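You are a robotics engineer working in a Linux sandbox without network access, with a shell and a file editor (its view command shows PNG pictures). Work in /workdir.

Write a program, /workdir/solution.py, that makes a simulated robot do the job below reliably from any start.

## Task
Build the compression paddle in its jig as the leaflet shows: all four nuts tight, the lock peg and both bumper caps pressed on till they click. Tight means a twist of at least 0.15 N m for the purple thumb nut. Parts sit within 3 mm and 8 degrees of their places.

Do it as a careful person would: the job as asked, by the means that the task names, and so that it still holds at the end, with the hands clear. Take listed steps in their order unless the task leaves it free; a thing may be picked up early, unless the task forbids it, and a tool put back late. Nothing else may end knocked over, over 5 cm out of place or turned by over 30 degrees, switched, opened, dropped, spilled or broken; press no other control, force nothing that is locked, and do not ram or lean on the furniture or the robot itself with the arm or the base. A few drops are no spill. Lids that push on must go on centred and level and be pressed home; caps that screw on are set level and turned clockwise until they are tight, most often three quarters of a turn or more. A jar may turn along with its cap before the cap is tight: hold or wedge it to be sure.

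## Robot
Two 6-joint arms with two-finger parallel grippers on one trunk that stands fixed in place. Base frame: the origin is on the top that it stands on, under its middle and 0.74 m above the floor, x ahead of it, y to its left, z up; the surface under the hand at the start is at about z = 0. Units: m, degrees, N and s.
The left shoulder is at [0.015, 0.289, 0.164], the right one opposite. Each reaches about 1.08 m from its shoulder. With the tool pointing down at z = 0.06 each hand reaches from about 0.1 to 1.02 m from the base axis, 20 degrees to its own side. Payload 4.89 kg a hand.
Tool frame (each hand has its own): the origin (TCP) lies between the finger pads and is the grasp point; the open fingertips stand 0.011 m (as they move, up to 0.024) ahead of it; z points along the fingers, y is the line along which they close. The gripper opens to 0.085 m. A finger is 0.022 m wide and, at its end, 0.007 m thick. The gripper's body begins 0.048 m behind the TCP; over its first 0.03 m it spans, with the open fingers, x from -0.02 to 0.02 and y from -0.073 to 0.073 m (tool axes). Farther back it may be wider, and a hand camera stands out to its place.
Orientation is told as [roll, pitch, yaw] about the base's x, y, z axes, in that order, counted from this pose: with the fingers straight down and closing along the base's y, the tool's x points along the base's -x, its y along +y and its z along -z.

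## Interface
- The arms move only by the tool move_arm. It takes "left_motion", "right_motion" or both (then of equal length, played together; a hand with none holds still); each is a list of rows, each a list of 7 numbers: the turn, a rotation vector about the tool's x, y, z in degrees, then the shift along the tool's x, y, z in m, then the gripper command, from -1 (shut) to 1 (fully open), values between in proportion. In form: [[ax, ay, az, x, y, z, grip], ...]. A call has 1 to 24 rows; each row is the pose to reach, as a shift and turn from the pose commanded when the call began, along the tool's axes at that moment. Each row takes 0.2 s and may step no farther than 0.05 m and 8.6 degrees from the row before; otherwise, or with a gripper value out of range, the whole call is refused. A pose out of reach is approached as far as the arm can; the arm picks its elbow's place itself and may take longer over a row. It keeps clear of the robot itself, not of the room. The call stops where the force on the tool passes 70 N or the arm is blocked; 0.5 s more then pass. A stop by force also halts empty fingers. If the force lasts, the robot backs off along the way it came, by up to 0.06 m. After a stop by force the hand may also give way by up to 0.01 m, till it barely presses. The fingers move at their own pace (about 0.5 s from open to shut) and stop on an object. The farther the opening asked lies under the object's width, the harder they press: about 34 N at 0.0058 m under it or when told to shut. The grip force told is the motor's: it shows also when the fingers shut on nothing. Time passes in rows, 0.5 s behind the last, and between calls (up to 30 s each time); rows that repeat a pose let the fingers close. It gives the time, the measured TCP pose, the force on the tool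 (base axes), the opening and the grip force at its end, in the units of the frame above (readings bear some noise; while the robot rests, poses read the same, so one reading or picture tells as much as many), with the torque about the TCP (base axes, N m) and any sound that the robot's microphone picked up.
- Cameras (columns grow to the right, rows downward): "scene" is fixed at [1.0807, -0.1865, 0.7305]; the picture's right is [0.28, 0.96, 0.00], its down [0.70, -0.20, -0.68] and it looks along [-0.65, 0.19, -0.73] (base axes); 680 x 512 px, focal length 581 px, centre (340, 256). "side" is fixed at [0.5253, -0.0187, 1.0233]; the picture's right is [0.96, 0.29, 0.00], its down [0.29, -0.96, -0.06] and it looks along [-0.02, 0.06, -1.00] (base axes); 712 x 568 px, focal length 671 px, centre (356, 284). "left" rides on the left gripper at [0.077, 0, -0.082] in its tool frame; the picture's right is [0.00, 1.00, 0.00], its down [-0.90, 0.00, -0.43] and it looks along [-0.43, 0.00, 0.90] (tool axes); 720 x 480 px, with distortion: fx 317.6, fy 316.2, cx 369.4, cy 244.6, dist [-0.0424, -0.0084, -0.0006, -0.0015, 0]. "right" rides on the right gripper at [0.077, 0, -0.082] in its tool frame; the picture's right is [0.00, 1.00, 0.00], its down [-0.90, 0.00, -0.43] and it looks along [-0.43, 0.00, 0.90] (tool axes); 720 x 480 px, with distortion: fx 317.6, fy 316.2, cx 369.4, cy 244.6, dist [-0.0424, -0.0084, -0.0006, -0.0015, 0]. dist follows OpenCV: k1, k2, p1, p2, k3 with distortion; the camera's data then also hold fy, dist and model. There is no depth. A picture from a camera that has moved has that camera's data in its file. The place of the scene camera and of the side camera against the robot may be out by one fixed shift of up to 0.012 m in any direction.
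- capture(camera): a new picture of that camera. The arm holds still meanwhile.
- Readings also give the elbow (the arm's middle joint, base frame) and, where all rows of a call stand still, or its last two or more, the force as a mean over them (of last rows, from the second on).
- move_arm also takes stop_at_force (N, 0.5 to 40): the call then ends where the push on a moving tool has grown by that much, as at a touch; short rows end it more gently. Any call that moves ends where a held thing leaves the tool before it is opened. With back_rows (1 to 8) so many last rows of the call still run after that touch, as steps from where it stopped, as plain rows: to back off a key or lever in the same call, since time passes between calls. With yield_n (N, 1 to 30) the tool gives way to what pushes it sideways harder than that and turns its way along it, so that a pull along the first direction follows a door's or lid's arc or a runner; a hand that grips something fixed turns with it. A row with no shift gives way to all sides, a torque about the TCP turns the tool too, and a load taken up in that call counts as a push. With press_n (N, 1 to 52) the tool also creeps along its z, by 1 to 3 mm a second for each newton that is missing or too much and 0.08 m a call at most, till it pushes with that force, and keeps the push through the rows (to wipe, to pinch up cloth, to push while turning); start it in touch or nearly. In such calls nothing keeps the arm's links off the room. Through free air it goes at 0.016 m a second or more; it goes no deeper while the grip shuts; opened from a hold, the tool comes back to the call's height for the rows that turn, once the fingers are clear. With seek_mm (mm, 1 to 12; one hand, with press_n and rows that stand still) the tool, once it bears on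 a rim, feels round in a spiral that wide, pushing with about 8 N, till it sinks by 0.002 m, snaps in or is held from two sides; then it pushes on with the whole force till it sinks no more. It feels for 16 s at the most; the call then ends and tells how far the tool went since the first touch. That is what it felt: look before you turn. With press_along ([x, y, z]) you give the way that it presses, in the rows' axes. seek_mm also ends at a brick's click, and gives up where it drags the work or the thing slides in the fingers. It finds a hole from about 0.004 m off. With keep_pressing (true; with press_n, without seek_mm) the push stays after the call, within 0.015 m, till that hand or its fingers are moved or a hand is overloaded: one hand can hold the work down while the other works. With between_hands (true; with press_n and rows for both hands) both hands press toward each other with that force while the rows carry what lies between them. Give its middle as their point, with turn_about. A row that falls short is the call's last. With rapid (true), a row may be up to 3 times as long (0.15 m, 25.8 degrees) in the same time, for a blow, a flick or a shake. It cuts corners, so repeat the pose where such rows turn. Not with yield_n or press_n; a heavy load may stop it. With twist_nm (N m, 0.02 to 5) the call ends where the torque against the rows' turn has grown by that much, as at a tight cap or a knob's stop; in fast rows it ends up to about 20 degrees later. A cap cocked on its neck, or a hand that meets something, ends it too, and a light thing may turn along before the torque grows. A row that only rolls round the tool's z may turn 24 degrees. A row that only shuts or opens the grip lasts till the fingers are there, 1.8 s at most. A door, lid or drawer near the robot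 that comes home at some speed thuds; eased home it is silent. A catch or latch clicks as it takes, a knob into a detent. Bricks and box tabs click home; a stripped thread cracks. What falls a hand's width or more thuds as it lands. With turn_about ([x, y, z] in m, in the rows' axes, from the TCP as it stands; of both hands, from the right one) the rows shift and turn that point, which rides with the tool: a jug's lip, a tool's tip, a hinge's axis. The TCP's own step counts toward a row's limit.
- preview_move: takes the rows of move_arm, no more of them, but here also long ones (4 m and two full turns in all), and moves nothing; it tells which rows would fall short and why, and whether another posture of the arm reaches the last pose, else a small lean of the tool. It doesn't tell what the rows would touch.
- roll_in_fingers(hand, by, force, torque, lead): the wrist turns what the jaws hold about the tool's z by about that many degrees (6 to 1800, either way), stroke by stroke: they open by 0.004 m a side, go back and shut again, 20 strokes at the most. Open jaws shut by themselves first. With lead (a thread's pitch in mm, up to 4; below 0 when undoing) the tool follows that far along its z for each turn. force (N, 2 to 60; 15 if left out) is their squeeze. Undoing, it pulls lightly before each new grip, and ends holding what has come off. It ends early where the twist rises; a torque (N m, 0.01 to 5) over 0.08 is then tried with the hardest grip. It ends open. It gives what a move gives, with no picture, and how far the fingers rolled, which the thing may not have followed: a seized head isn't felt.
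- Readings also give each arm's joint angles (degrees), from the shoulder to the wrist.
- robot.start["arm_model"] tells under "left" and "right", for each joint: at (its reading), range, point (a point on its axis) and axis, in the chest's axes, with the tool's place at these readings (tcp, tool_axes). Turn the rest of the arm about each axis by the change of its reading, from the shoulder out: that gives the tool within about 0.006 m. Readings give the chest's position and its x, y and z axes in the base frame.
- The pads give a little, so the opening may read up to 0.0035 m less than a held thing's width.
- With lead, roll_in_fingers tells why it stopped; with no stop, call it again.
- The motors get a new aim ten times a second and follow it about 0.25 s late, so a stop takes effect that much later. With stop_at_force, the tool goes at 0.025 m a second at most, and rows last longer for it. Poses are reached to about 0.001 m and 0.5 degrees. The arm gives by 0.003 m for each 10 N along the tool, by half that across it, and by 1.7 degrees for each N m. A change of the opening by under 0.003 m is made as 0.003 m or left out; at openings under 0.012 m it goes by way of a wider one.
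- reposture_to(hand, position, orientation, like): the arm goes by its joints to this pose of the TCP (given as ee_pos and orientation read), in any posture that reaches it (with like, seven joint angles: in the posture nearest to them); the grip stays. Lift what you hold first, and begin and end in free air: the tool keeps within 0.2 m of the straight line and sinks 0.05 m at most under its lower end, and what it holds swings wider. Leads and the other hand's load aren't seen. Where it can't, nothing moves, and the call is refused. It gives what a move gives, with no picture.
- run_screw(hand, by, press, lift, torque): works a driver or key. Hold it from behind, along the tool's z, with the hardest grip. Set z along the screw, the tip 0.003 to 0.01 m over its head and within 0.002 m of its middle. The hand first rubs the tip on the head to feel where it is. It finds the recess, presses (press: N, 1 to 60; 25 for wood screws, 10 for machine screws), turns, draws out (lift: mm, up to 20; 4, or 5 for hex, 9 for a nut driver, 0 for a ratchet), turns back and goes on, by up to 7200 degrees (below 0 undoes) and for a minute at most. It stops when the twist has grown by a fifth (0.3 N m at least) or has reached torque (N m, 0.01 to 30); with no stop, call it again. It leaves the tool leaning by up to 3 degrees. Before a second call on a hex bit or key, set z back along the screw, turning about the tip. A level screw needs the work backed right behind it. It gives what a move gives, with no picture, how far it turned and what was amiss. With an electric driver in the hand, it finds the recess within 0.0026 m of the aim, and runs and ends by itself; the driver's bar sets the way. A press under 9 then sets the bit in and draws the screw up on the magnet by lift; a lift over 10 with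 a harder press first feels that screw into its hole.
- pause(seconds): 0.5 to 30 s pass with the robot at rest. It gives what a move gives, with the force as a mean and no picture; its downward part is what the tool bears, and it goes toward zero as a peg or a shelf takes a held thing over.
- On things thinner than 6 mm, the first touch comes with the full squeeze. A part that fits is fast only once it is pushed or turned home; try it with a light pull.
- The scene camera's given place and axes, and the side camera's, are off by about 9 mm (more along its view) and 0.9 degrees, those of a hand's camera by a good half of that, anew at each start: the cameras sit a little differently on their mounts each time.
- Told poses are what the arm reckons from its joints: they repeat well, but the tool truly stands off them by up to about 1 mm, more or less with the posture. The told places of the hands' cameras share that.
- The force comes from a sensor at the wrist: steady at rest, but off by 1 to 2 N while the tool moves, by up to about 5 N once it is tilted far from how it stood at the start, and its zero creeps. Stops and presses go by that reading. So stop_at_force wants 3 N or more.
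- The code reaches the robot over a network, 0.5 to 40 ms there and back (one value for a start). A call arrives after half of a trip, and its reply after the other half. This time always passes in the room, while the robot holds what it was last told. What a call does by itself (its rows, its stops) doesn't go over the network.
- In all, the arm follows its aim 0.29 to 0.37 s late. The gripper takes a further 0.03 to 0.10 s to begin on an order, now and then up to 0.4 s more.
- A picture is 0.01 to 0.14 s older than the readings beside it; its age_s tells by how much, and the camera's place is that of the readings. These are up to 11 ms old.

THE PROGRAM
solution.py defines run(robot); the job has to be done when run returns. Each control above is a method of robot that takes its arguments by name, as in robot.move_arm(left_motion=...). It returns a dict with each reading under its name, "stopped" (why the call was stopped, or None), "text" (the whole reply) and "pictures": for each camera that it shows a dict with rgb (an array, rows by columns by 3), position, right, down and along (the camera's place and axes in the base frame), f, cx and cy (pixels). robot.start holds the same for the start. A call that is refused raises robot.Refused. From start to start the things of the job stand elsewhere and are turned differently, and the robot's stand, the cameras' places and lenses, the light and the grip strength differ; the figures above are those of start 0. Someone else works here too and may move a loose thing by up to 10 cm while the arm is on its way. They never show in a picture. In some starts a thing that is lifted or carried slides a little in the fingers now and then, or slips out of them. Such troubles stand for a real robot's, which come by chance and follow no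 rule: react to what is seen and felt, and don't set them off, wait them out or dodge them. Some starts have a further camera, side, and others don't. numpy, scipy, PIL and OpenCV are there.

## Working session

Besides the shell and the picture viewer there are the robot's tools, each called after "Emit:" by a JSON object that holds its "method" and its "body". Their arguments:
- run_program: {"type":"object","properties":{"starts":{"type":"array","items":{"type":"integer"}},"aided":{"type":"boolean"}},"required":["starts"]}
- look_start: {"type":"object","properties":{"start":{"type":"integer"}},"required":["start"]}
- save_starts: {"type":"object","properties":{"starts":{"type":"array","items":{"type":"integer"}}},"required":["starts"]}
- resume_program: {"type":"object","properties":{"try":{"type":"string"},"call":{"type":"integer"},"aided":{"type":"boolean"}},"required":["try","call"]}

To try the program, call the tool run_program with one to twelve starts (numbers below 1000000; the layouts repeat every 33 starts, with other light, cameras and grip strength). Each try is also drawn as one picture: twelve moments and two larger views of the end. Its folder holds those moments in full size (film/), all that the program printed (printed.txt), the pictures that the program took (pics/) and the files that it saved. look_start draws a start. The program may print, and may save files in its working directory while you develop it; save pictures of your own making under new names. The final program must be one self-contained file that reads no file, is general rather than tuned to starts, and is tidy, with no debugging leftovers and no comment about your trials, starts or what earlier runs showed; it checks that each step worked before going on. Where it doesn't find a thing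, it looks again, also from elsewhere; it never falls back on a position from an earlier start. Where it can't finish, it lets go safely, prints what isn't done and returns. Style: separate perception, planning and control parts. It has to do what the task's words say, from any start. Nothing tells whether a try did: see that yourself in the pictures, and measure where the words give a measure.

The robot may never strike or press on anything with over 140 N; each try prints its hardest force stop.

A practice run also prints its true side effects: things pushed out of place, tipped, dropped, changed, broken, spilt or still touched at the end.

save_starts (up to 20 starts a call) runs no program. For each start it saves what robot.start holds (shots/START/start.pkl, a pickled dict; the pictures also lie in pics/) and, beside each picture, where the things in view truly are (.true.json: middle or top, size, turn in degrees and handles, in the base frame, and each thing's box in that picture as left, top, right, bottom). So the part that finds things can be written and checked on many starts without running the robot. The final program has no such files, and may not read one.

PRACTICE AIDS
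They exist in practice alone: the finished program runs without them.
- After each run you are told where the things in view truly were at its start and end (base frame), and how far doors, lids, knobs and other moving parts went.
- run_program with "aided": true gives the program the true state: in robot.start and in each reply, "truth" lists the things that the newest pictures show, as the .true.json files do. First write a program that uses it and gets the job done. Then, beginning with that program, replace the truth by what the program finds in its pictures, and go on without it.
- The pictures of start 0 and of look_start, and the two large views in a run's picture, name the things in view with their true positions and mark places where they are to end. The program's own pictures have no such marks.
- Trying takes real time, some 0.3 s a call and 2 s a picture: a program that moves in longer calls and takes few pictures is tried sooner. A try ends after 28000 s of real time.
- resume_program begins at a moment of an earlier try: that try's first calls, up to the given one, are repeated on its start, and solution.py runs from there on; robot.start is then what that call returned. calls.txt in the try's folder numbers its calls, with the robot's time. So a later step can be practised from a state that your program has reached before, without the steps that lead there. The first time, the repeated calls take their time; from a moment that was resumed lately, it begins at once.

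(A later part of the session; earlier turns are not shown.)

```bash
cd /workdir && cat src/0_head.py src/a_geometry.py src/b_shapes.py src/bb_colour.py src/c_view.py
```

```text
"""Builds the compression paddle in its jig, in the order of the leaflet.

Perception finds things in the hand cameras' pictures and keeps a model of the bench. Planning chooses grasps and
routes that keep the whole arm clear of that model. Control moves one hand. The job ties them together and checks
each step before it goes on.
"""
from functools import cached_property, lru_cache
from itertools import islice, product

import cv2
import numpy as np
from scipy import ndimage
from scipy.spatial import cKDTree
from scipy.spatial.transform import Rotation

# ---------------------------------------------------------------------------
# Geometry
# ---------------------------------------------------------------------------
MM = 0.001
X_AXIS, Y_AXIS, UP = np.eye(3)
FINGERS_DOWN = np.diag([-1.0, 1.0, -1.0])
SIDES = (-1, 1)


def unit(v):
    v = np.asarray(v, float)
    return v / np.linalg.norm(v, axis=-1, keepdims=True)


def wrap(degrees):
    return (degrees + 180.0) % 360.0 - 180.0


def heading(degrees):
    return np.array([np.cos(np.radians(degrees)), np.sin(np.radians(degrees)), 0.0])


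def bearing(v):
    return float(np.degrees(np.arctan2(v[1], v[0])))


def turn(axis, degrees):
    return Rotation.from_rotvec(np.asarray(axis, float) * np.radians(degrees)).as_matrix()


def flat_distance(a, b):
    return float(np.hypot(a[0] - b[0], a[1] - b[1]))


class Pose:
    """A rigid placement: axes R (columns) and origin p."""

    def __init__(self, p=(0, 0, 0), R=None):
        self.p = np.array(p, float)
        self.R = np.eye(3) if R is None else np.array(R, float)

    @staticmethod
    def level(p, yaw=0.0):
        return Pose(p, turn(UP, yaw))

    def __matmul__(self, other):
        return Pose(self.at(other.p), self.R @ other.R)

    def at(self, points):
        return np.asarray(points, float) @ self.R.T + self.p

    def local(self, points):
        return (np.asarray(points, float) - self.p) @ self.R

    def inverse(self):
        return Pose(-self.p @ self.R, self.R.T)

    def shifted(self, shift):
        return Pose(self.p + shift, self.R)

    def raised(self, height):
        return self.shifted(UP * height)

    def at_height(self, z):
        return Pose([self.p[0], self.p[1], z], self.R)

    def nudged(self, step):
        """Shift by step[:3] and turn by step[3:] (radians) about the origin, in the outer axes."""
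        return Pose(self.p + step[:3], Rotation.from_rotvec(step[3:]).as_matrix() @ self.R)

    def angle_to(self, other):
        return float(np.degrees(Rotation.from_matrix(self.R.T @ other.R).magnitude()))

    @property
    def yaw(self):
        return bearing(self.R[:, 0])

    @property
    def tilt(self):
        return float(np.degrees(np.arccos(np.clip(self.R[2, 2], -1, 1))))


# ---------------------------------------------------------------------------
# Shapes: solids with sampled edges, to be matched against pictures
# ---------------------------------------------------------------------------
class Edges:
    """Points on edges, with the edge's direction, the two faces that meet there, and the way out of face A."""
    FIELDS = ("point", "along", "face_a", "face_b", "out")

    def __init__(self, point, along, face_a, face_b, out):
        self.point = np.atleast_2d(np.asarray(point, float))
        self.along, self.face_a, self.face_b, self.out = (
            np.broadcast_to(v, self.point.shape) for v in (along, face_a, face_b, out))

    @staticmethod
    def join(items):
        return Edges(*(np.concatenate([getattr(e, f) for e in items]) for f in Edges.FIELDS))

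    def __getitem__(self, chosen):
        return Edges(*(getattr(self, f)[chosen] for f in Edges.FIELDS))


def spaced(length, spacing):
    count = max(2, int(length / spacing + 0.37))
    return (np.arange(count) + 0.5) / count


def straight_edge(a, b, face_a, face_b, spacing, trim):
    a, b = np.asarray(a, float), np.asarray(b, float)
    length = np.linalg.norm(b - a)
    trim = min(trim, 0.3 * length)
    s = trim + spaced(length - 2 * trim, spacing) * (length - 2 * trim)
    return Edges(a + np.outer(s, unit(b - a)), unit(b - a), face_a, face_b, face_b)


def round_edge(x, y, z, radius, face_z, spacing, bore=False):
    angle = 2 * np.pi * spaced(2 * np.pi * radius, spacing)
    radial = np.c_[np.cos(angle), np.sin(angle), 0 * angle]
    side = -radial if bore else radial
    return Edges(radial * radius + [x, y, z], np.cross(UP, radial), UP * face_z, side, side)


def slab_span(origin, direction, low, high):
    with np.errstate(divide="ignore", invalid="ignore"):
        a, b = (low - origin) / direction, (high - origin) / direction
    return np.minimum(a, b), np.maximum(a, b)


class Box:
    """Sizes in mm. `edges` is "top" (round the top face), "skyline" (those of them on the outline), "all" or "none"."""

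    def __init__(self, x, y, z, edges="all", spacing=2.0, trim=1.0):
        self.low, self.high = (np.array(v, float) * MM for v in zip(sorted(x), sorted(y), sorted(z)))
        self.mode, self.spacing, self.trim = edges, spacing * MM, trim * MM

    def edges(self, eye):
        if self.mode == "none":
            return []
        (x0, y0, z0), (x1, y1, z1) = self.low, self.high
        corners = [(x0, y0), (x1, y0), (x1, y1), (x0, y1)]
        sides = [-Y_AXIS, X_AXIS, Y_AXIS, -X_AXIS]
        found = []
        for i, (a, b) in enumerate(zip(corners, corners[1:] + corners[:1])):
            if self.mode != "skyline" or sides[i] @ (eye - (*a, z1)) < 0:
                found.append(straight_edge((*a, z1), (*b, z1), UP, sides[i], self.spacing, self.trim))
            if self.mode == "all":
                found.append(straight_edge((*a, z0), (*b, z0), sides[i], -UP, self.spacing, self.trim))
                for one, two in ((sides[i], sides[i - 1]), (sides[i - 1], sides[i])):
                    if one @ (eye - (*a, z0)) > 0 >= two @ (eye - (*a, z0)):
                        found.append(straight_edge((*a, z0), (*a, z1), one, two, self.spacing, self.trim))
        return found

    def blocks(self, start, direction, margin):
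        near, far = slab_span(start, direction, self.low - margin, self.high + margin)
        return np.maximum(np.nanmax(near, axis=1), 0) < np.minimum(np.nanmin(far, axis=1), 1)

    def corners(self):
        return np.array(list(product(*zip(self.low, self.high))))

    def skin(self, spacing):
        counts = np.ceil((self.high - self.low) / spacing).astype(int) + 1
        points = np.array(list(product(*map(np.linspace, self.low, self.high, counts))))
        return points[np.any((points == self.low) | (points == self.high), axis=1)]


class Cylinder:
    """Upright in its part's frame; sizes in mm. `edges` is "top", "sides", "all" or "none"."""

    def __init__(self, x, y, radius, z, edges="all", spacing=1.0):
        self.centre, self.radius, self.z = np.array([x, y]) * MM, radius * MM, np.array(z) * MM
        self.mode, self.spacing = edges, spacing * MM

    def edges(self, eye):
        found = []
        if self.mode in ("top", "all"):
            found.append(round_edge(*self.centre, self.z[1], self.radius, 1, self.spacing))
        if self.mode == "all":
            foot = round_edge(*self.centre, self.z[0], self.radius, -1, self.spacing)
            found.append(Edges(foot.point, foot.along, foot.face_b, foot.face_a, -UP))
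        offset = eye[:2] - self.centre
        reach = np.linalg.norm(offset)
        if self.mode in ("sides", "all") and reach > 1.5 * self.radius:
            for sign in (-1, 1):
                radial = heading(bearing(offset) + sign * np.degrees(np.arccos(self.radius / reach)))
                base = np.r_[self.centre, 0] + radial * self.radius
                line = straight_edge(base + UP * self.z[0], base + UP * self.z[1], unit(np.r_[offset, 0]), radial,
                                     self.spacing, 0.5 * MM)
                found.append(Edges(line.point, line.along, line.face_a, -line.face_a, radial))
        return found

    def blocks(self, start, direction, margin):
        o, d = start[:, :2] - self.centre, direction[:, :2]
        a = np.maximum((d * d).sum(1), 1e-12)
        b = (o * d).sum(1)
        square = b * b - a * ((o * o).sum(1) - (self.radius + margin) ** 2)
        root = np.sqrt(np.maximum(square, 0))
        near, far = slab_span(start[:, 2], direction[:, 2], self.z[0] - margin, self.z[1] + margin)
        near, far = np.maximum(near, (-b - root) / a), np.minimum(far, (-b + root) / a)
        return (square > 0) & (np.maximum(near, 0) < np.minimum(far, 1))

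    def corners(self):
        return np.concatenate([round_edge(*self.centre, z, self.radius, 1, self.radius / 4).point for z in self.z])

    def skin(self, spacing):
        heights = np.linspace(*self.z, int(np.ceil((self.z[1] - self.z[0]) / spacing)) + 1)
        rings = [(z, self.radius) for z in heights] + list(product(self.z, np.arange(0, self.radius, spacing)))
        return np.concatenate([round_edge(*self.centre, z, radius, 1, spacing).point for z, radius in rings])


class Rim:
    """A circle on an upward face: the mouth of a bore, or the outer edge of a ring. Sizes in mm."""

    def __init__(self, x, y, radius, z, bore=True, spacing=1.0):
        self.circle = round_edge(x * MM, y * MM, z * MM, radius * MM, 1, spacing * MM, bore)

    def edges(self, eye):
        return [self.circle]


class Shape:
    """A thing's solids and rims, each with the name of its colour."""

    def __init__(self, *pieces, spacing=4.0):
        self.pieces, self.spacing = pieces, spacing * MM
        self.solids = [piece for _, piece in pieces if not isinstance(piece, Rim)]

    @cached_property
    def skin(self):
        return np.concatenate([solid.skin(self.spacing) for solid in self.solids])

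    @cached_property
    def corners(self):
        return np.concatenate([solid.corners() for solid in self.solids])

    @cached_property
    def bounds(self):
        """The low and the high corners of the boxes round the solids."""
        corners = [solid.corners() for solid in self.solids]
        return np.array([c.min(0) for c in corners]), np.array([c.max(0) for c in corners])

    def hides(self, points, eye, margin=0.0, skip=None):
        hidden = np.zeros(len(points), bool)
        for solid in self.solids:
            if solid is not skip:
                hidden |= solid.blocks(points, eye - points, margin)
        return hidden

    def visible_edges(self, eye):
        """The edges seen from `eye` (in the part's frame), and the colour on the face A side of each point."""
        found, colours = [Edges(np.zeros((0, 3)), UP, UP, UP, UP)], []
        for colour, solid in self.pieces:
            items = solid.edges(eye)
            if not items:
                continue
            edges = Edges.join(items)
            sight = unit(eye - edges.point)
            edges = edges[(edges.face_a * sight).sum(1) > 0.08]
            if colour != "clear":
                start = edges.point + 0.8 * MM * unit(eye - edges.point)
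                edges = edges[~self.hides(start, eye, 0.2 * MM, skip=solid)]
            found.append(edges)
            colours += [colour] * len(edges.point)
        return Edges.join(found), np.array(colours)


# ---------------------------------------------------------------------------
# Perception: colours, balanced on the green table top
# ---------------------------------------------------------------------------
TABLE_RGB = np.array([125.0, 152.0, 138.0])
LUMA = np.array([0.299, 0.587, 0.114])
HUES = {  # middle hue, half width, least saturation
    "orange": (22, 11, 0.50),
    "red": (358, 12, 0.52),
    "yellow": (49, 12, 0.48),
    "teal": (176, 14, 0.42),
    "purple": (312, 36, 0.19),
    "blue": (216, 15, 0.33),
}


def ramp(value, zero, one):
    return np.clip((value - zero) / (one - zero), 0, 1)


def table_gain(pictures):
    """The factors for red, green and blue that give the table its standard colour."""
    pixels = np.concatenate([rgb[::6, ::6].reshape(-1, 3) for rgb in pictures]).astype(float)
    red, green, blue = pixels.T
    chosen = (green > 1.08 * red) & (green > blue) & (red > 0.62 * green) & (green > 50)
    return TABLE_RGB / np.median(pixels[chosen], axis=0) if chosen.sum() > 100 else np.ones(3)


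def membership(colour, rgb):
    """How much, from 0 to 1, each pixel has the named colour."""
    hsv = cv2.cvtColor(np.ascontiguousarray(rgb, np.float32).reshape(1, -1, 3), cv2.COLOR_RGB2HSV)
    hue, saturation, value = np.moveaxis(hsv.reshape(rgb.shape), -1, 0)
    if colour in HUES:
        middle, width, least = HUES[colour]
        return (ramp(np.abs(wrap(hue - middle)), width + 4, width - 2) * ramp(saturation, least - 0.08, least + 0.06)
                * ramp(value, 12, 24))
    green = ramp((rgb[..., 1] - 0.5 * (rgb[..., 0] + rgb[..., 2])) / (value + 10), 0.05, 0.10)
    if colour == "table":
        return green * ramp(saturation, 0.42, 0.32) * ramp(value, 35, 55)
    neutral = ramp(saturation, 0.34, 0.22) * (1 - green)
    if colour == "dark":
        return neutral * ramp(value, 135, 105)
    return neutral * ramp(value, 35, 60)


def edge_belief(colour, inner, outer):
    """How much the colours on both sides of a step look like the end of a face of this colour."""
    fall = (inner - outer) @ LUMA
    if colour == "clear":
        return ramp(fall, 0, 6)
    inside = membership(colour, inner)
    if colour == "dark":
        return inside * ramp(fall, -5, -25)
    if colour == "grey":
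        return inside * np.maximum(ramp(fall, -2, 12), 0.4 * ramp(np.abs(fall), 4, 20))
    return inside * np.maximum(1 - membership("grey" if colour == "paper" else colour, outer), 0.35 * ramp(fall, 3, 12))


# ---------------------------------------------------------------------------
# Perception: pictures of a hand camera
# ---------------------------------------------------------------------------
def fingertip_reach(opening):
    """How far the fingertips stand ahead of the tool's origin."""
    return float(np.interp(opening, [0.0, 0.02, 0.04, 0.06, 0.085], [0.024, 0.024, 0.0225, 0.0188, 0.011]))


def gripper(opening):
    """The gripper's body and fingers in the tool's frame."""
    gap, ahead = opening / MM / 2, fingertip_reach(opening) / MM
    boxes = [Box((-20, 20), (-58 - gap / 2.8, 58 + gap / 2.8), (-80, -48)), Box((-38, 38), (-42, 42), (-140, -74))]
    for side in SIDES:
        boxes += [Box((-11, 11), (side * gap, side * (gap + 7.5)), (ahead - 38, ahead)),
                  Box((-14, 14), (side * (gap + 4), side * (gap + 16)), (ahead - 40, ahead - 15)),
                  Box((-20, 20), (side * (gap - 1), side * (gap + 32)), (-56, ahead - 37))]
    return Shape(*(("black", box) for box in boxes))


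class Lens:
    """A hand camera's place on its tool and its colour balance; both are measured during the job."""
    NOMINAL = Pose([0.077, 0, -0.082], np.c_[Y_AXIS, unit([-0.9026, 0, -0.4305]), unit([-0.4305, 0, 0.9026])])

    def __init__(self):
        self.mount, self.gain, self.calibrated = self.NOMINAL, np.ones(3), False


class View:
    """One picture, with the pose of the tool and the opening of its fingers."""

    def __init__(self, picture, tool, opening, lens):
        self.raw, self.tool, self.opening, self.lens = picture["rgb"], tool, opening, lens
        self.focal = np.array([picture["f"], picture.get("fy", picture["f"])])
        self.centre = np.array([picture["cx"], picture["cy"]])
        self.dist = np.asarray(picture.get("dist", np.zeros(5)), float)

    @property
    def camera(self):
        return self.tool @ self.lens.mount

    def distort(self, x, y):
        k1, k2, p1, p2, k3 = self.dist
        r2 = np.minimum(x * x + y * y, 2.6)
        radial = 1 + r2 * (k1 + r2 * (k2 + r2 * k3))
        return (x * radial + 2 * p1 * x * y + p2 * (r2 + 2 * x * x),
                y * radial + 2 * p2 * x * y + p1 * (r2 + 2 * y * y))

    def project(self, points, camera=None):
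        q = (camera or self.camera).local(points)
        depth = np.maximum(q[..., 2], 0.01)
        return np.stack(self.distort(q[..., 0] / depth, q[..., 1] / depth), -1) * self.focal + self.centre

    def ray(self, pixel):
        aim = (np.asarray(pixel, float) - self.centre) / self.focal
        xy = aim.copy()
        for _ in range(12):
            xy += aim - self.distort(*xy)
        return self.camera.R @ np.r_[xy, 1]

    def shows(self, point, border=8):
        hidden = gripper(self.opening).hides(self.tool.local([point]), self.lens.mount.p, 2 * MM)[0]
        return bool(self.contains(self.project(point), border)) and not hidden

    def contains(self, pixels, border=3):
        height, width = self.raw.shape[:2]
        return np.all((pixels > border) & (pixels < np.array([width, height]) - 1 - border), -1)

    def sample(self, pixels):
        """The balanced colours at these pixels."""
        where = [pixels[..., 1], pixels[..., 0]]
        return np.stack([ndimage.map_coordinates(self.raw[..., c], where, float, order=1, mode="nearest")
                         for c in range(3)], -1) * self.lens.gain

    def silhouette(self, solids, pose):
        """The mask of the pixels that these solids cover."""
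        mask = np.zeros(self.raw.shape[:2], np.uint8)
        for solid in solids:
            pixels = np.clip(self.project(pose.at(solid.corners())), -4000, 4000)
            cv2.fillConvexPoly(mask, cv2.convexHull(np.round(pixels * 16).astype(np.int32)), 1, cv2.LINE_8, 4)
        return mask

    def open_area(self, screens=()):
        """The mask of the pixels that show neither the gripper nor one of the screens (shape, pose)."""
        covered = cv2.dilate(self.silhouette(gripper(self.opening).solids, self.tool), np.ones((7, 7), np.uint8))
        for shape, pose in screens:
            covered |= self.silhouette(shape.solids, pose)
        return 1 - covered


class TopView:
    """Pictures laid onto level planes over a square of the bench, as maps of colours."""

    def __init__(self, views, centre, half, cell, screens=()):
        self.views, self.cell, self.corner = views, cell, np.asarray(centre[:2]) - half
        steps = np.arange(int(2 * half / cell) + 1) * cell
        self.xy = np.stack(np.meshgrid(steps, steps), -1) + self.corner
        self.areas = [view.open_area(screens) for view in views]
        self.planes, self.layers = {}, {}

    def plane(self, z):
        """For each picture, the colours that it shows on the plane and how well it shows them."""
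        if z not in self.planes:
            points = np.dstack([self.xy, np.full(self.xy.shape[:2], z)])
            self.planes[z] = []
            for view, area in zip(self.views, self.areas):
                pixels, sight = view.project(points).astype(np.float32), view.camera.p - points
                smooth = cv2.GaussianBlur(view.raw, (0, 0), 0.6)
                weight = (cv2.remap(area, pixels, None, cv2.INTER_NEAREST)
                          * np.maximum(sight[..., 2], 0) ** 2 / (sight ** 2).sum(-1) ** 3)
                self.planes[z].append((cv2.remap(smooth, pixels, None, cv2.INTER_LINEAR), weight.astype(np.float32)))
        return self.planes[z]

    def seen(self, z):
        return (sum(weight for _, weight in self.plane(z)) > 0).astype(np.float32)

    def layer(self, colour, z):
        """How much each cell has the colour; "bare" is the table or a tray."""
        if colour == "bare":
            return self.layer("table", z) + self.layer("blue", z)
        if (colour, z) not in self.layers:
            total = sum(membership(colour, rgb * view.lens.gain.astype(np.float32)) * weight
                        for view, (rgb, weight) in zip(self.views, self.plane(z)))
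            self.layers[colour, z] = total / (sum(weight for _, weight in self.plane(z)) + np.float32(1e-9))
        return self.layers[colour, z]

    def read(self, layer, points):
        cells = (np.atleast_2d(points)[:, :2] - self.corner) / self.cell
        return ndimage.map_coordinates(layer, [cells[:, 1], cells[:, 0]], order=1)

    def mean_over(self, layer, offsets):
        """For each cell, the layer's mean over the points at these offsets from it."""
        cells = np.round(offsets / self.cell).astype(int)
        reach = np.abs(cells).max()
        kernel = np.zeros((2 * reach + 1, 2 * reach + 1), np.float32)
        np.add.at(kernel, (cells[:, 1] + reach, cells[:, 0] + reach), 1 / len(cells))
        return cv2.filter2D(layer, -1, kernel, borderType=cv2.BORDER_CONSTANT)

    def search(self, pattern, lift=0.0, count=6):
        """The best places of a pattern, as (score, x and y, yaw)."""
        best, best_yaw = np.zeros(self.xy.shape[:2], np.float32), np.zeros(self.xy.shape[:2])
        for yaw in pattern.yaws:
            score = 1.0
            for colour, z, points, zero, one in pattern.zones:
                mean = self.mean_over(self.layer(colour, z * MM + lift), points @ turn(UP, yaw)[:2, :2].T * MM)
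                score = score * ramp(mean, zero, one)
            best_yaw[score > best] = yaw
            best = np.maximum(best, score)
        best, found = cv2.GaussianBlur(best, (0, 0), 0.7), []
        while len(found) < count and best.max() > pattern.least:
            cell = np.unravel_index(best.argmax(), best.shape)
            found.append((float(best[cell]), self.xy[cell], float(best_yaw[cell])))
            offsets = (self.xy - self.xy[cell]) @ turn(UP, best_yaw[cell])[:2, :2]
            best[np.all(np.abs(offsets) < np.array(pattern.room) * MM, -1)] = 0
        return found
```

```bash
cd /workdir && cat src/d_parts.py src/e_fit.py
```

```text
# ---------------------------------------------------------------------------
# Perception: what the things look like (mm; each stands on z = 0 of its own frame)
# ---------------------------------------------------------------------------
class Pattern:
    """A thing's look from above.

    Each zone is (colour, height, points, share that scores 0, share that scores 1); the zones' scores multiply.
    `room` holds the half sizes within which no second one is sought, `least` the lowest score of a find.
    """

    def __init__(self, zones, yaws, room, least):
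        self.zones, self.yaws, self.room, self.least = zones, yaws, room, least


def patch(x, y, step=1.0):
    return np.array(list(product(*(np.linspace(a, b, int(abs(b - a) / step) + 1) for a, b in (x, y)))))


def ring(inner, outer, y=0.0):
    points = patch((-outer, outer), (-outer, outer))
    return points[(np.hypot(*points.T) >= inner) & (np.hypot(*points.T) <= outer)] + (0, y)


def frame(x, y, width, step=1.0):
    points = patch((-x - width, x + width), (-y - width, y + width), step)
    return points[(np.abs(points[:, 0]) >= x) | (np.abs(points[:, 1]) >= y)]


def mirrored(points):
    return np.r_[points, points * (-1, 1)]


def on_leaflet(x, height):
    """The strip of the leaning sheet that lies at this height."""
    return patch(x, (-height * LEAFLET_SLANT - 2, -height * LEAFLET_SLANT + 2), 2.0)


TRAY_FLOOR = 4 * MM
TRAY = Shape(("blue", Box((-110, 110), (-140, 140), (0, 12), "skyline", 4.0, 14.0)))
TRAY_RIM = Shape(*(("blue", Box((s * 106, s * 110), (-140, 140), (8, 12))) for s in SIDES),
                 *(("blue", Box((-110, 110), (s * 136, s * 140), (8, 12))) for s in SIDES))
TRAY_PATTERN = Pattern([("blue", 12, frame(96, 126, 10, 2.0), 0.0, 1.0),
                        ("blue", 12, frame(114, 144, 10, 2.0), 0.8, 0.0)], range(0, 180, 3), (150, 180), 0.35)

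LEAFLET_LEAN = 26.8
LEAFLET_SLANT = np.tan(np.radians(LEAFLET_LEAN))
SHEET = Shape(("paper", Box((-210, 210), (-297, 0), (-0.5, 0), "top", 5.0, 5.0)), spacing=10.0)
SHEET_ON_LEAFLET = Pose(R=turn(X_AXIS, LEAFLET_LEAN - 90))
LEAFLET_PATTERN = Pattern([("grey", 12, on_leaflet((-205, 205), 12), 0.2, 1.0),
                           ("grey", 60, on_leaflet((-205, 205), 60), 0.2, 1.0),
                           ("bare", 0, patch((-205, 205), (6, 16), 2.0), 0.0, 1.0),
                           ("table", 12, mirrored(on_leaflet((218, 240), 12)), 0.0, 1.0)],
                          range(0, 360, 3), (200, 100), 0.25)


class Kind:
    """A kind of thing. `width` is what the fingers span; a kind with a `radius` is round about its z."""

    def __init__(self, name, colour, shape, patterns, width, height, radius=None, two_ended=False):
        self.name, self.colour, self.shape, self.patterns = name, colour, shape, patterns
        self.width, self.height, self.radius = width * MM, height * MM, radius and radius * MM
        self.two_ended = two_ended


def round_kind(name, colour, radius, height, *rims, two_ended=False):
    shape = Shape((colour, Cylinder(0, 0, radius, (0, height))), *((colour, rim) for rim in rims))
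    gap = max(1.5 * radius, 15)
    pattern = Pattern([(colour, 12, ring(0, 0.85 * radius), 0.1, 1.0), (colour, 12, ring(gap, gap + 5), 0.6, 0.0)],
                      [0], (gap, gap), 0.25)
    return Kind(name, colour, shape, [pattern], 2 * radius, height, radius, two_ended)


JIG_FLOOR = 9 * MM
JIG = Kind("jig", "dark", Shape(
    ("dark", Box((-95, 95), (-93, 93), (0, 8.75), "skyline", 3.0, 5.0)),
    ("orange", Rim(0, -43, 44.7, 17, bore=False, spacing=3.0)),
    ("orange", Cylinder(0, -43, 44.7, (9, 17), "none")),
    *(("orange", Box((s * 51, s * 69), y, (9, 35), "none")) for s in SIDES for y in ((-61, -55), (-31, -25))),
    *(("orange", Box((s * 50, s * 82), (30, 84), (9, 19.5), "none")) for s in SIDES), spacing=6.0),
    [Pattern([("dark", 9, patch((-85, 85), (-83, 83), 4.0), 0.2, 0.9), ("bare", 9, frame(105, 103, 8, 4.0), 0.0, 1.0),
              ("orange", 17, ring(36, 49, -43), 0.0, 0.4)], range(0, 360, 4), (90, 90), 0.2)], 186, 9)

CUP = Kind("cup", "purple", Shape(
    *(("purple", Box((s * 34, s * 70.8), (-10.9, 10.9), (18, 28), "top", 1.2)) for s in SIDES),
    *(("grey", Cylinder(s * 60, 0, 3, (28, 46), "none")) for s in SIDES),
    ("grey", Cylinder(0, 0, 40, (0, 29), "none")),
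    ("clear", Rim(0, 0, 20.2, 3.5, spacing=2.0)), ("clear", Rim(0, 0, 18.8, 3.5, bore=False, spacing=2.0))),
    [Pattern([("purple", 28, patch((42, 69), (-9, 9)), 0.2, 0.9), ("purple", 28, patch((-69, -42), (-9, 9)), 0.2, 0.9),
              ("purple", 28, ring(0, 32), 0.5, 0.0), ("purple", 28, mirrored(frame(16, 16, 6) + (60, 0)), 0.7, 0.1)],
             range(0, 180, 3), (90, 60), 0.2)], 80, 28)

BLOCK = Kind("block", "grey", Shape(
    ("grey", Box((-75, 75), (-20, 20), (0, 28), "top")),
    *(("grey", Rim(s * 30, 0, 6.45, 28)) for s in SIDES),
    *(("grey", Cylinder(s * 60, 0, 3, (28, 46), "none")) for s in SIDES),
    ("grey", Cylinder(0, 0, 4, (28, 36), "none"))),
    [Pattern([("grey", 28, patch((-73, 73), (-18, 18), 2.0), 0.5, 1.0), ("grey", 28, frame(79, 24, 8, 2.0), 0.7, 0.0),
              ("bare", 14, frame(88, 33, 8, 2.0), 0.0, 0.6)], range(0, 180, 3), (90, 35), 0.2)], 40, 28)

ARM_HOLES, ARM_POST = (64.75, -35.25), -68.75
ARM = Kind("side arm", "grey", Shape(
    ("grey", Box((-78.9, 78.9), (-9.05, 9.05), (0, 12), "top", 1.5)),
    *(("grey", Rim(x, 0, 3.7, 12, spacing=0.7)) for x in ARM_HOLES),
    ("grey", Cylinder(ARM_POST, 0, 4, (12, 20), "none"))),
    [Pattern([("grey", 12, patch((-77, 77), (-7, 7)), 0.3, 1.0), ("grey", 12, frame(82, 12, 6), 0.5, 0.0),
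              ("grey", 12, patch((83, 91), (-7, 7)), 1.3, 0.0), ("grey", 12, patch((-91, -83), (-7, 7)), 1.3, 0.0),
              ("bare", 6, frame(85, 15, 6), 0.0, 0.6)], range(0, 180, 2), (100, 15), 0.15)], 18, 12, two_ended=True)

NUT = round_kind("nut", "purple", 12, 14, Rim(0, 0, 3.2, 14, spacing=0.7))
CAP = round_kind("cap", "teal", 8.45, 14, two_ended=True)
RED_PIN = round_kind("red pin", "red", 6, 24)
YELLOW_PIN = round_kind("yellow pin", "yellow", 6, 24)

PEG_STANDING = Pattern([("grey", 30, ring(0, 4), 0.3, 1.0), ("grey", 30, ring(14, 19), 0.6, 0.0),
                        ("bare", 8, ring(18, 26), 0.0, 0.7)], [0], (20, 20), 0.4)
PEG_LYING = Pattern([("grey", 16, patch((-14, -2), (-5.5, 5.5)), 0.2, 1.0), ("grey", 16, patch((0, 13), (-2, 2)), 0.1, 1.0),
                     ("grey", 16, patch((8, 11), (-4.5, 4.5)), 0.0, 1.0),
                     ("grey", 16, np.r_[patch((1, 5), (5.5, 8)), patch((1, 5), (-8, -5.5))], 1.5, 0.0),
                     ("grey", 16, frame(17, 10, 4), 0.6, 0.0), ("bare", 8, frame(19, 13, 6), 0.0, 0.6)],
                    range(0, 360, 6), (22, 15), 0.3)
PEG = Kind("lock peg", "grey", Shape(
    ("grey", Cylinder(0, 0, 9, (0, 14.5), "none")), ("grey", Cylinder(0, 0, 5, (14.5, 21.5), "none")),
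    ("grey", Cylinder(0, 0, 8, (21.5, 26.5), "none")), ("grey", Cylinder(0, 0, 5, (26.5, 30), "top", 0.6))),
    [PEG_LYING, PEG_STANDING], 18, 30, 9, two_ended=True)

PARTS = {CUP: 1, BLOCK: 1, ARM: 2, NUT: 4, CAP: 2, RED_PIN: 1, YELLOW_PIN: 1, PEG: 1}


# ---------------------------------------------------------------------------
# Perception: fitting a shape's edges to pictures
# ---------------------------------------------------------------------------
class Matches:
    """Model points (in the thing's frame) with the picture's edge found for each."""

    def __init__(self, view, points, pixels, normals, weights, looked_for):
        self.view, self.points, self.pixels, self.normals = view, points, pixels, normals
        self.weights, self.looked_for = weights, looked_for

    def misfit(self, pose, camera=None):
        return ((self.view.project(pose.at(self.points), camera) - self.pixels) * self.normals).sum(1)


def edges_in_sight(view, shape, pose, border, screens):
    eye = view.camera.p
    edges, colours = shape.visible_edges(pose.local(eye))
    world = pose.at(edges.point)
    clear = view.contains(view.project(world), border)
    for screen, place in [(gripper(view.opening), view.tool), *screens]:
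        clear &= ~screen.hides(place.local(world + 1.5 * MM * unit(eye - world)), place.local(eye), 0.7 * MM)
    return edges[clear], colours[clear]


def match_edges(view, shape, pose, reach, screens=()):
    """Look across each visible edge of the shape, up to `reach` pixels, for the colour step that ends its face."""
    edges, colours = edges_in_sight(view, shape, pose, reach + 4, screens)
    pixels = view.project(pose.at(edges.point))
    if not len(pixels):
        return Matches(view, edges.point, pixels, pixels, np.zeros(0), 0)
    tangent = unit(view.project(pose.at(edges.point + 1e-4 * edges.along)) - pixels + 1e-12)
    normal = np.c_[-tangent[:, 1], tangent[:, 0]]
    outward = view.project(pose.at(edges.point + 1e-4 * edges.out)) - pixels
    normal *= np.where((normal * outward).sum(1) < 0, -1, 1)[:, None]

    step, pad = 0.5, 5
    offsets = np.arange(-int(reach / step) - pad, int(reach / step) + pad + 1) * step
    line = pixels[:, None] + offsets[None, :, None] * normal[:, None]
    profile = sum(view.sample(line + k * tangent[:, None]) for k in (-0.8, 0, 0.8)) / 3
    slope = ndimage.gaussian_filter1d(profile, 1.2, axis=1, order=1, mode="nearest") / step
    luma = slope @ LUMA
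    strength = np.sqrt(luma ** 2 + 0.35 * ((slope - luma[..., None]) ** 2).sum(-1))
    inner, outer = profile[:, 1:-2 * pad + 1], profile[:, 2 * pad - 1:-1]
    belief = np.zeros(inner.shape[:2])
    for colour in set(colours):
        belief[colours == colour] = edge_belief(colour, inner[colours == colour], outer[colours == colour])
    before, here, after = (strength[:, pad + k:strength.shape[1] - pad + k] for k in (-1, 0, 1))
    score = (here >= before) * (here > after) * belief * here / (here + 8.0) * (here > 1.5)
    score *= np.exp(-0.5 * (offsets[pad:-pad] / (0.8 * reach)) ** 2)
    rows, best = np.arange(len(score)), score.argmax(1)
    a, b, c = before[rows, best], here[rows, best], after[rows, best]
    shift = offsets[pad:-pad][best] + step * 0.5 * (a - c) / np.minimum(a - 2 * b + c, -1e-6)
    found = score[rows, best] > 0.05
    weights = belief[rows, best] * b / (b + 5.0)
    return Matches(view, edges.point[found], (pixels + shift[:, None] * normal)[found], normal[found],
                   weights[found], len(pixels))


def improve(misfit, unknowns, freedom, weights, reach):
    """Robust Gauss-Newton steps; `freedom` tells how far from zero each unknown may be."""
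    residual = misfit(unknowns)
    jacobian = np.stack([(misfit(unknowns + 1e-6 * e) - residual) / 1e-6 for e in np.eye(len(unknowns))], 1)
    step = np.zeros(len(unknowns))
    for scale in np.geomspace(reach, max(0.7, reach / 3), 6):
        left = residual + jacobian @ step
        w = weights / (1 + (left / scale) ** 2) ** 2
        normal = jacobian.T @ (jacobian * w[:, None]) + np.diag(freedom ** -2)
        step -= np.linalg.solve(normal, jacobian.T @ (w * left) + (unknowns + step) * freedom ** -2)
    return unknowns + step


class Fit:
    """A fitted pose, with the number and the share of the looked-for edge points that agree with it."""

    def __init__(self, pose, agreeing, looked_for):
        self.pose, self.agreeing, self.share = pose, agreeing, agreeing / max(looked_for, 1)


def freedom_of(x=0.0, y=0.0, z=0.0, roll=0.0, pitch=0.0, yaw=0.0):
    """How far a pose may shift (mm) and turn (degrees) in a fit."""
    return np.r_[np.array([x, y, z]) * MM, np.radians([roll, pitch, yaw])] + 1e-7


ON_SURFACE = freedom_of(x=20, y=20, yaw=15)


def fit_pose(views, shape, start, freedom=ON_SURFACE, axes=np.eye(3), reaches=(8, 5, 3, 2), screens=(), pivot=None):
    """Refine a pose by its edges, shifting it along the given axes and turning it about the pivot."""
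    pivot = start.p if pivot is None else pivot

    def placed(step):
        R = Rotation.from_rotvec(axes @ step[3:]).as_matrix()
        return Pose(pivot + axes @ step[:3] + R @ (start.p - pivot), R @ start.R)

    def misfit(step):
        return np.concatenate([m.misfit(placed(step)) for m in matches])

    total = np.zeros(6)
    for reach in reaches:
        matches = [match_edges(view, shape, placed(total), reach, screens) for view in views]
        weights = np.concatenate([m.weights for m in matches])
        if len(weights) < 8:
            return Fit(start, 0, 1)
        total = improve(misfit, total, freedom, weights, reach)
    agreeing = int(((np.abs(misfit(total)) < 1.0) & (weights > 0.15)).sum())
    return Fit(placed(total), agreeing, sum(m.looked_for for m in matches))


def calibrate(views, jig, screens=()):
    """Find the camera's true place on its tool, and the jig's pose, from pictures of the jig taken from all sides."""
    lens = views[0].lens
    freedom = np.r_[freedom_of(5, 5, 5, 1, 1, 1), freedom_of(x=20, y=20, yaw=5)]

    def misfit(step):
        mount, place = lens.NOMINAL.nudged(step[:6]), jig.nudged(step[6:])
        return np.concatenate([m.misfit(place, m.view.tool @ mount) for m in matches])

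    total = np.zeros(12)
    rough = [fit_pose([view], JIG.shape, jig, freedom_of(20, 20, 10, yaw=5), reaches=(20, 12, 6, 3), screens=screens)
             for view in views]
    matches = [match_edges(view, JIG.shape, fit.pose, 2, screens) for view, fit in zip(views, rough)]
    for reach in (20, 6, 4, 2, 2):
        total = improve(misfit, total, freedom, np.concatenate([m.weights for m in matches]), reach)
        lens.mount = lens.NOMINAL.nudged(total[:6])
        matches = [match_edges(view, JIG.shape, jig.nudged(total[6:]), max(2, reach / 2), screens) for view in views]
    return Fit(jig.nudged(total[6:]), int((np.abs(misfit(total)) < 1.0).sum()), sum(m.looked_for for m in matches))
```

```bash
cd /workdir && cat src/f_bench.py src/g_arm.py
```

```text
# ---------------------------------------------------------------------------
# Perception: finding the things, and the model of the bench
# ---------------------------------------------------------------------------
LEAST_SHARE = 0.5


class Part:
    """One thing where it was last seen; `quality` tells, from 0 to 1, how well it was recognised."""

    def __init__(self, kind, pose, quality=1.0):
        self.kind, self.pose, self.quality = kind, pose, quality

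    @property
    def centre(self):
        return self.pose.at([0, 0, self.kind.height / 2])

    @property
    def bottom(self):
        return self.pose.at(self.kind.shape.corners)[:, 2].min()

    @property
    def upright(self):
        return self.pose.tilt < 30

    @property
    def lying(self):
        return 30 <= self.pose.tilt < 150

    @property
    def screen(self):
        return self.kind.shape, self.pose

    def overlaps(self, other):
        return (flat_distance(self.centre, other.centre) < 0.8 * self.kind.width
                or self.covers(other.centre, other.kind.colour))

    def covers(self, xy, colour):
        """Whether a piece of this colour lies over the spot."""
        start = self.pose.local([[xy[0], xy[1], -0.01]])
        return any(piece.blocks(start, UP[None] @ self.pose.R, 4 * MM)[0] for name, piece in self.kind.shape.pieces
                   if name == colour and not isinstance(piece, Rim))


def resting(kind, xy, floor, yaw, tilt=0):
    """The pose of a part with its middle over xy: upright, on its side with its top toward `yaw`, or upside down."""
    axes = turn(UP, yaw) @ turn(Y_AXIS, tilt)
    middle = np.array([xy[0], xy[1], floor + (kind.radius if tilt == 90 else kind.height / 2)])
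    return Pose(middle - axes[:, 2] * kind.height / 2, axes)


def best_views(views, point, count):
    """The pictures that show the point best."""
    def rank(view):
        sight = view.camera.p - point
        return (sight @ sight) ** 2 / max(sight[2], 1e-3)
    shown = [view for view in views if view.shows(point)]
    return sorted(shown, key=rank)[:count]


def poses_by_outline(view, kind, xy, floor):
    """The standing and the lying pose of a round, coloured part whose outlines agree best with the picture."""
    middle = np.r_[xy, floor + kind.height / 2]
    size = int(0.03 * view.focal[0] / np.linalg.norm(view.camera.p - middle))
    corner = np.round(view.project(middle)) - size
    pixels = np.stack(np.meshgrid(*[np.arange(0, 2 * size, 0.5)] * 2), -1) + corner
    seen = membership(kind.colour, view.sample(pixels))
    labels, count = ndimage.label(ndimage.binary_fill_holes(seen > 0.5))
    if not count:
        return [resting(kind, xy, floor, 0)]
    blob = labels == 1 + np.argmin([np.linalg.norm(np.subtract(c, 2 * size))
                                    for c in ndimage.center_of_mass(labels > 0, labels, range(1, count + 1))])
    sight, eye = view.ray(pixels[blob].mean(0)), view.camera.p

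    def placed(yaw, tilt):
        height = Part(kind, resting(kind, xy, floor, yaw, tilt)).centre[2]
        return resting(kind, eye + sight * (height - eye[2]) / sight[2], floor, yaw, tilt)

    def overlap(pose):
        outline = np.round((view.project(pose.at(kind.shape.corners)) - corner) * 32).astype(np.int32)
        model = cv2.fillConvexPoly(np.zeros(blob.shape, np.uint8), cv2.convexHull(outline), 1, cv2.LINE_8, 4) > 0
        return (model & blob).sum() / (model | blob).sum()

    return [placed(0, 0), max((placed(yaw, 90) for yaw in range(0, 180, 10)), key=overlap)]


def shows_bore(view, kind, pose):
    """Whether the top of a standing part is dark in its middle, as where its bore faces up."""
    inner, outer = ((view.sample(view.project(pose.at(np.c_[points * MM, [kind.height] * len(points)]))) @ LUMA).mean()
                    for points in (ring(0, 2), ring(5, 6.5)))
    return inner < 0.6 * outer


def settle(views, kind, pattern, xy, yaw, floor, screens):
    """Turn the find of a pattern into a fitted pose."""
    views = best_views(views, np.r_[xy, floor + kind.height], 2)
    if not views:
        return Fit(resting(kind, xy, floor, yaw), 0, 1)
    if pattern is PEG_LYING:
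        return Fit(resting(kind, xy, floor, yaw, 90), 1, 1)
    if kind.radius and kind is not PEG:
        starts = poses_by_outline(views[0], kind, xy, floor)
    else:
        starts = [resting(kind, xy, floor, yaw + flip) for flip in ((0, 180) if kind is ARM else (0,))]
    reaches = (4, 3, 2) if kind.radius else (8, 5, 3, 2)
    fit = max((fit_pose(views, kind.shape, start, reaches=reaches, screens=screens, pivot=Part(kind, start).centre)
               for start in starts), key=lambda f: f.share)
    if kind is CAP and fit.pose.tilt < 30 and shows_bore(views[0], kind, fit.pose):
        fit.pose = resting(kind, fit.pose.p, floor, 0, 180)
    return fit


def sharpen(part, views, screens):
    """Fit a loose part to close pictures from different sides; these also tell its height."""
    fit = fit_pose(views, part.kind.shape, part.pose, freedom_of(5, 5, 1.5, yaw=5), reaches=(3, 2, 2), screens=screens,
                   pivot=part.centre)
    if fit.share > LEAST_SHARE and (part.upright or part.kind is not PEG):
        part.pose = fit.pose


def fit_in_hand(view, kind, pose):
    """Fit a held part, whose pose in the tool's frame was `pose`; it can slide and swing between the pads."""
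    fit = fit_pose([view], kind.shape, view.tool @ pose, freedom_of(x=3, y=0.3, z=3, pitch=3), view.tool.R,
                   (3, 2, 2), pivot=view.tool.at([0, 0, fingertip_reach(view.opening) - 5 * MM]))
    fit.pose = view.tool.inverse() @ fit.pose
    return fit


class Bench:
    """What is known of the table and the things on it. `built` holds the jig and the parts in it, by name."""

    def __init__(self):
        self.leaflet = self.table = None
        self.trays, self.loose, self.built = [], [], {}
        self.clutter = np.zeros((0, 3))

    @property
    def jig(self):
        return self.built[JIG.name].pose

    @property
    def parts(self):
        return self.loose + list(self.built.values())

    @property
    def screens(self):
        return [(SHEET, self.leaflet @ SHEET_ON_LEAFLET)] if self.leaflet else []

    def screens_round(self, part):
        """The things that may hide this part."""
        near = [other for other in self.parts if other is not part and flat_distance(other.centre, part.centre) < 0.2]
        return self.screens + [other.screen for other in near]

    def wanted(self, kind):
        return PARTS[kind] - sum(part.kind is kind for part in self.built.values())

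    def on_table(self, xy, margin=0.0):
        return cv2.pointPolygonTest(self.table, (float(xy[0]), float(xy[1])), True) > margin

    def over_jig(self, xy, margin=0.0):
        return bool(np.all(np.abs(self.jig.local([xy[0], xy[1], 0])[:2]) < np.array([0.095, 0.093]) + margin))

    def floor(self, xy):
        if self.over_jig(xy):
            return JIG_FLOOR
        inside = any(np.all(np.abs(tray.local([xy[0], xy[1], 0])[:2]) < (0.108, 0.138)) for tray in self.trays)
        return TRAY_FLOOR if inside else 0.0

    def find_jig(self, views, centre, half):
        for _, xy, yaw in TopView(views, centre, half, 4 * MM).search(JIG.patterns[0], count=1):
            self.built[JIG.name] = Part(JIG, Pose.level((*xy, 0), yaw))

    def find_leaflet(self, views, centre, half):
        for _, xy, yaw in TopView(views, centre, half, 4 * MM).search(LEAFLET_PATTERN, count=1):
            fit = fit_pose(views, SHEET, Pose.level((*xy, 0), yaw) @ SHEET_ON_LEAFLET, reaches=(10, 6, 4, 3))
            self.leaflet = fit.pose @ SHEET_ON_LEAFLET.inverse()

    def find_furnishings(self, views, centre, half):
        """Find the table's outline, the trays, and any large pink heap."""
        top = TopView(views, centre, half, 4 * MM, self.screens)
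        bare = ndimage.binary_opening(top.layer("bare", 0.0) > 0.7, iterations=5)
        labels, _ = ndimage.label(ndimage.binary_dilation(bare, iterations=6))
        largest = labels == 1 + np.argmax(np.bincount(labels.ravel())[1:])
        self.table = cv2.convexHull(top.xy[bare & largest].astype(np.float32))
        self.trays = [fit_pose(views, TRAY, Pose.level((*xy, 0), yaw), screens=self.screens).pose
                      for _, xy, yaw in top.search(TRAY_PATTERN, count=2)]
        heaps = [(z, ndimage.binary_opening(top.layer("purple", z) > 0.7, iterations=6)) for z in (0.03, 0.06, 0.09)]
        self.clutter = np.concatenate([np.insert(top.xy[::3, ::3][heap[::3, ::3]], 2, z, 1) for z, heap in heaps])

    def update(self, views, centre, half):
        """Bring the loose parts up to date round the centre; returns those that were seen."""
        top = TopView(views, centre, half, 1.5 * MM if half < 0.2 else 2 * MM, self.screens)
        self.loose = [old for old in self.loose if not self.vacated(top, old)]
        seen = []
        for kind in filter(self.wanted, PARTS):
            for part in self.detect(views, top, kind):
                twins = [old for old in self.loose if old.kind is kind and old.overlaps(part)]
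                if kind.radius or all(part.quality > 0.6 * old.quality for old in twins):
                    self.loose = [old for old in self.loose if old not in twins] + [part]
                    seen.append(part)
        doubles = sorted((part for part in self.loose if part.kind is PEG), key=lambda part: -part.quality)[1:]
        self.loose = [part for part in self.loose if part not in doubles]
        return [part for part in seen if part in self.loose]

    def track(self, part, view):
        """Whether the picture shows a part's edges where they were."""
        fit = fit_pose([view], part.kind.shape, part.pose, reaches=(4, 3, 2), screens=self.screens_round(part),
                       pivot=part.centre)
        found = fit.share > 0.6 and fit.agreeing > 25 and (part.upright or part.kind is not PEG)
        if found:
            part.pose = fit.pose
        return found

    def detect(self, views, top, kind):
        others = list(self.built.values()) + [part for part in self.loose if part.kind.width > 1.5 * kind.width
                                              or part.kind is ARM and kind is PEG]
        found = []
        for pattern in kind.patterns:
            for score, xy, yaw in top.search(pattern, 2 * MM, 10):
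                taken = any(other.covers(xy, kind.colour) for other in others + found)
                if taken or not self.lies_in_the_open(top, kind, xy):
                    continue
                fit = settle(views, kind, pattern, xy, yaw, self.floor(xy), self.screens)
                if fit.share > LEAST_SHARE:
                    found.append(Part(kind, fit.pose, score * fit.share))
        return found

    def lies_in_the_open(self, top, kind, xy):
        """A part lies on the table, in front of the leaflet; a small one has bare ground round it, or the jig."""
        x, y, _ = self.leaflet.local([xy[0], xy[1], 0])
        if not self.on_table(xy, -0.01) or np.hypot(*xy) < 0.065 or abs(x) < 0.215 and y < 0.003:
            return False
        if not kind.radius or self.over_jig(xy, 0.02):
            return True
        return top.read(top.layer("bare", 2 * MM), xy + ring(20, 28) * MM).mean() > 0.3

    def vacated(self, top, part):
        middle = part.centre[:2] + ring(0, 4) * MM
        if part.kind is CUP:
            middle = np.concatenate([middle + s * 0.05 * part.pose.R[:2, 0] for s in SIDES])
        return top.read(top.layer("bare", round(part.centre[2] + 0.004, 2)), middle).mean() > 0.85

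    def refit(self, name, views, screens=()):
        """Bring the pose of the jig, or of a part in it, up to date."""
        part = self.built[name]
        fit = fit_pose(views, part.kind.shape, part.pose, freedom_of(x=0.5, y=0.5, yaw=0.4), reaches=(4, 3, 2),
                       screens=self.screens_round(part) + list(screens))
        if fit.share > LEAST_SHARE and fit.agreeing > 30:
            part.pose = fit.pose
        return fit


# ---------------------------------------------------------------------------
# Planning: an arm's reach, and the room that it needs
# ---------------------------------------------------------------------------
FULL_OPENING = 0.085
ROLL_LIMIT = 168.0


class Linkage:
    """One arm in its elbow-up posture; the tool hangs beyond the wrist, unless that is `flipped`."""

    def __init__(self, start, side):
        model = start["arm_model"][side]
        point = np.array(model["point"]) + start["chest position"]
        tcp, across = np.array(model["tcp"]) + start["chest position"], np.array(model["axis"][1])
        self.sign = 1 if side == "left" else -1
        self.base, self.ranges = point[0], np.array(model["range"])
        self.shoulder_offset, self.elbow_offset, self.wrist_offset = (
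            abs((point[i] - point[0]) @ across) for i in (1, 3, 5))
        self.upper, self.fore = (np.linalg.norm(np.cross(point[b] - point[a], across)) for a, b in ((1, 3), (3, 4)))
        self.wrist = abs((point[6] - point[5]) @ np.array(model["axis"][5]))
        self.tool = abs((tcp - point[5]) @ np.array(model["axis"][6]))
        self.flipped = start[f"{side}_joint angles"][5] < 0

    def posture(self, position, pointing):
        return Posture(self, np.asarray(position, float), np.asarray(pointing, float))

    def roll(self, pose):
        """How far the last joint stands from the middle of its range."""
        rest = self.posture(pose.p, pose.R[:, 2]).rest_axes
        return bearing(rest.T @ pose.R[:, 0])

    def pose(self, position, pointing, roll):
        return Pose(position, self.posture(position, pointing).rest_axes @ turn(UP, roll))

    def line(self, start, goal, pace, turn_pace):
        """Poses along a straight line, with the tool turned the way that keeps the last joint in its range."""
        rolls = self.roll(start), self.roll(goal)

        def between(share):
            return self.pose(start.p + share * (goal.p - start.p),
                             unit(start.R[:, 2] + share * (goal.R[:, 2] - start.R[:, 2])),
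                             rolls[0] + share * (rolls[1] - rolls[0]))

        fine = [between(share) for share in np.linspace(0, 1, 13)]
        sharpest = 12 * max(a.angle_to(b) for a, b in zip(fine, fine[1:]))
        count = max(1, int(np.ceil(max(np.linalg.norm(goal.p - start.p) / pace, sharpest / turn_pace))))
        return [between(i / count) for i in range(1, count + 1)]

    def parked(self):
        """High over its own shoulder, leaning away from the bench."""
        ahead = heading(-self.sign * 14)
        inward = -self.sign * np.cross(UP, ahead)
        return self.pose(self.base * (1, 1, 0) + 0.22 * ahead + self.wrist_offset * inward + 0.56 * UP, -UP, 0)


class Posture:
    """Where an arm's joints are while its tool is at a position and points a given way."""

    def __init__(self, arm, position, pointing):
        self.arm, self.pointing = arm, pointing
        self.hub = position - arm.tool * pointing
        radius = flat_distance(self.hub, arm.base)
        self.swing = bearing(self.hub - arm.base) + arm.sign * np.degrees(np.arcsin(min(1, arm.wrist_offset / radius)))
        ahead, left = heading(self.swing), heading(self.swing + 90)
        self.inward = -arm.sign * left
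        self.outward = unit(np.cross(pointing, left))
        self.rest_axes = np.c_[-self.outward, np.cross(self.outward, pointing), pointing]
        self.wrist = self.hub + (1 if arm.flipped else -1) * arm.wrist * self.outward
        out, up = (self.wrist - arm.base) @ ahead, self.wrist[2] - arm.base[2]
        span = np.hypot(out, up)
        self.bend, lift = (float(np.degrees(np.arccos(np.clip(cosine, -1, 1)))) for cosine in (
            (span ** 2 - arm.upper ** 2 - arm.fore ** 2) / (2 * arm.upper * arm.fore),
            (span ** 2 + arm.upper ** 2 - arm.fore ** 2) / (2 * arm.upper * span)))
        self.lean = 90 - np.degrees(np.arctan2(up, out)) - lift
        self.elbow = arm.base + arm.upper * (turn(left, self.lean) @ UP)
        self.reachable = radius > arm.wrist_offset + 0.05 and out > 0.02 and 18 < self.bend < 156.5

    def joints(self, roll):
        """The seven joint readings of this posture."""
        arm = self.arm
        drop = np.degrees(np.arctan2(self.outward[2], self.outward @ heading(self.swing)))
        sideways = np.degrees(np.arccos(self.pointing @ self.inward))
        return [-arm.sign * self.swing, self.lean, 0.0, self.bend, self.lean + self.bend + drop, sideways,
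                -arm.sign * roll]

    def allows(self, roll):
        joints = np.array(self.joints(roll))[[0, 1, 4, 5]]
        low, high = self.arm.ranges[[0, 1, 4, 5]].T
        return self.reachable and abs(roll) <= ROLL_LIMIT and bool(np.all((joints > low + 4) & (joints < high - 4)))

    def links(self):
        """Capsules (end, end, radius) round the links, from the foot to the flange."""
        arm, inward = self.arm, self.inward
        shoulder, forearm = arm.shoulder_offset * inward, arm.elbow_offset * inward
        wrist_end = self.wrist - arm.wrist_offset * inward
        return [(arm.base * (1, 1, 0), arm.base + 0.02 * UP, 0.070),
                (arm.base, arm.base + 1.1 * shoulder, 0.062),
                (arm.base + shoulder, self.elbow + shoulder, 0.058),
                (self.elbow + forearm, self.elbow + 1.1 * shoulder, 0.060),
                (self.elbow + forearm, wrist_end + forearm, 0.042),
                (wrist_end - 0.012 * inward, self.wrist, 0.044),
                (self.wrist - 0.015 * self.outward, self.hub, 0.044),
                (self.hub - 0.015 * self.pointing, self.hub + (arm.tool - 0.115) * self.pointing, 0.044)]
```

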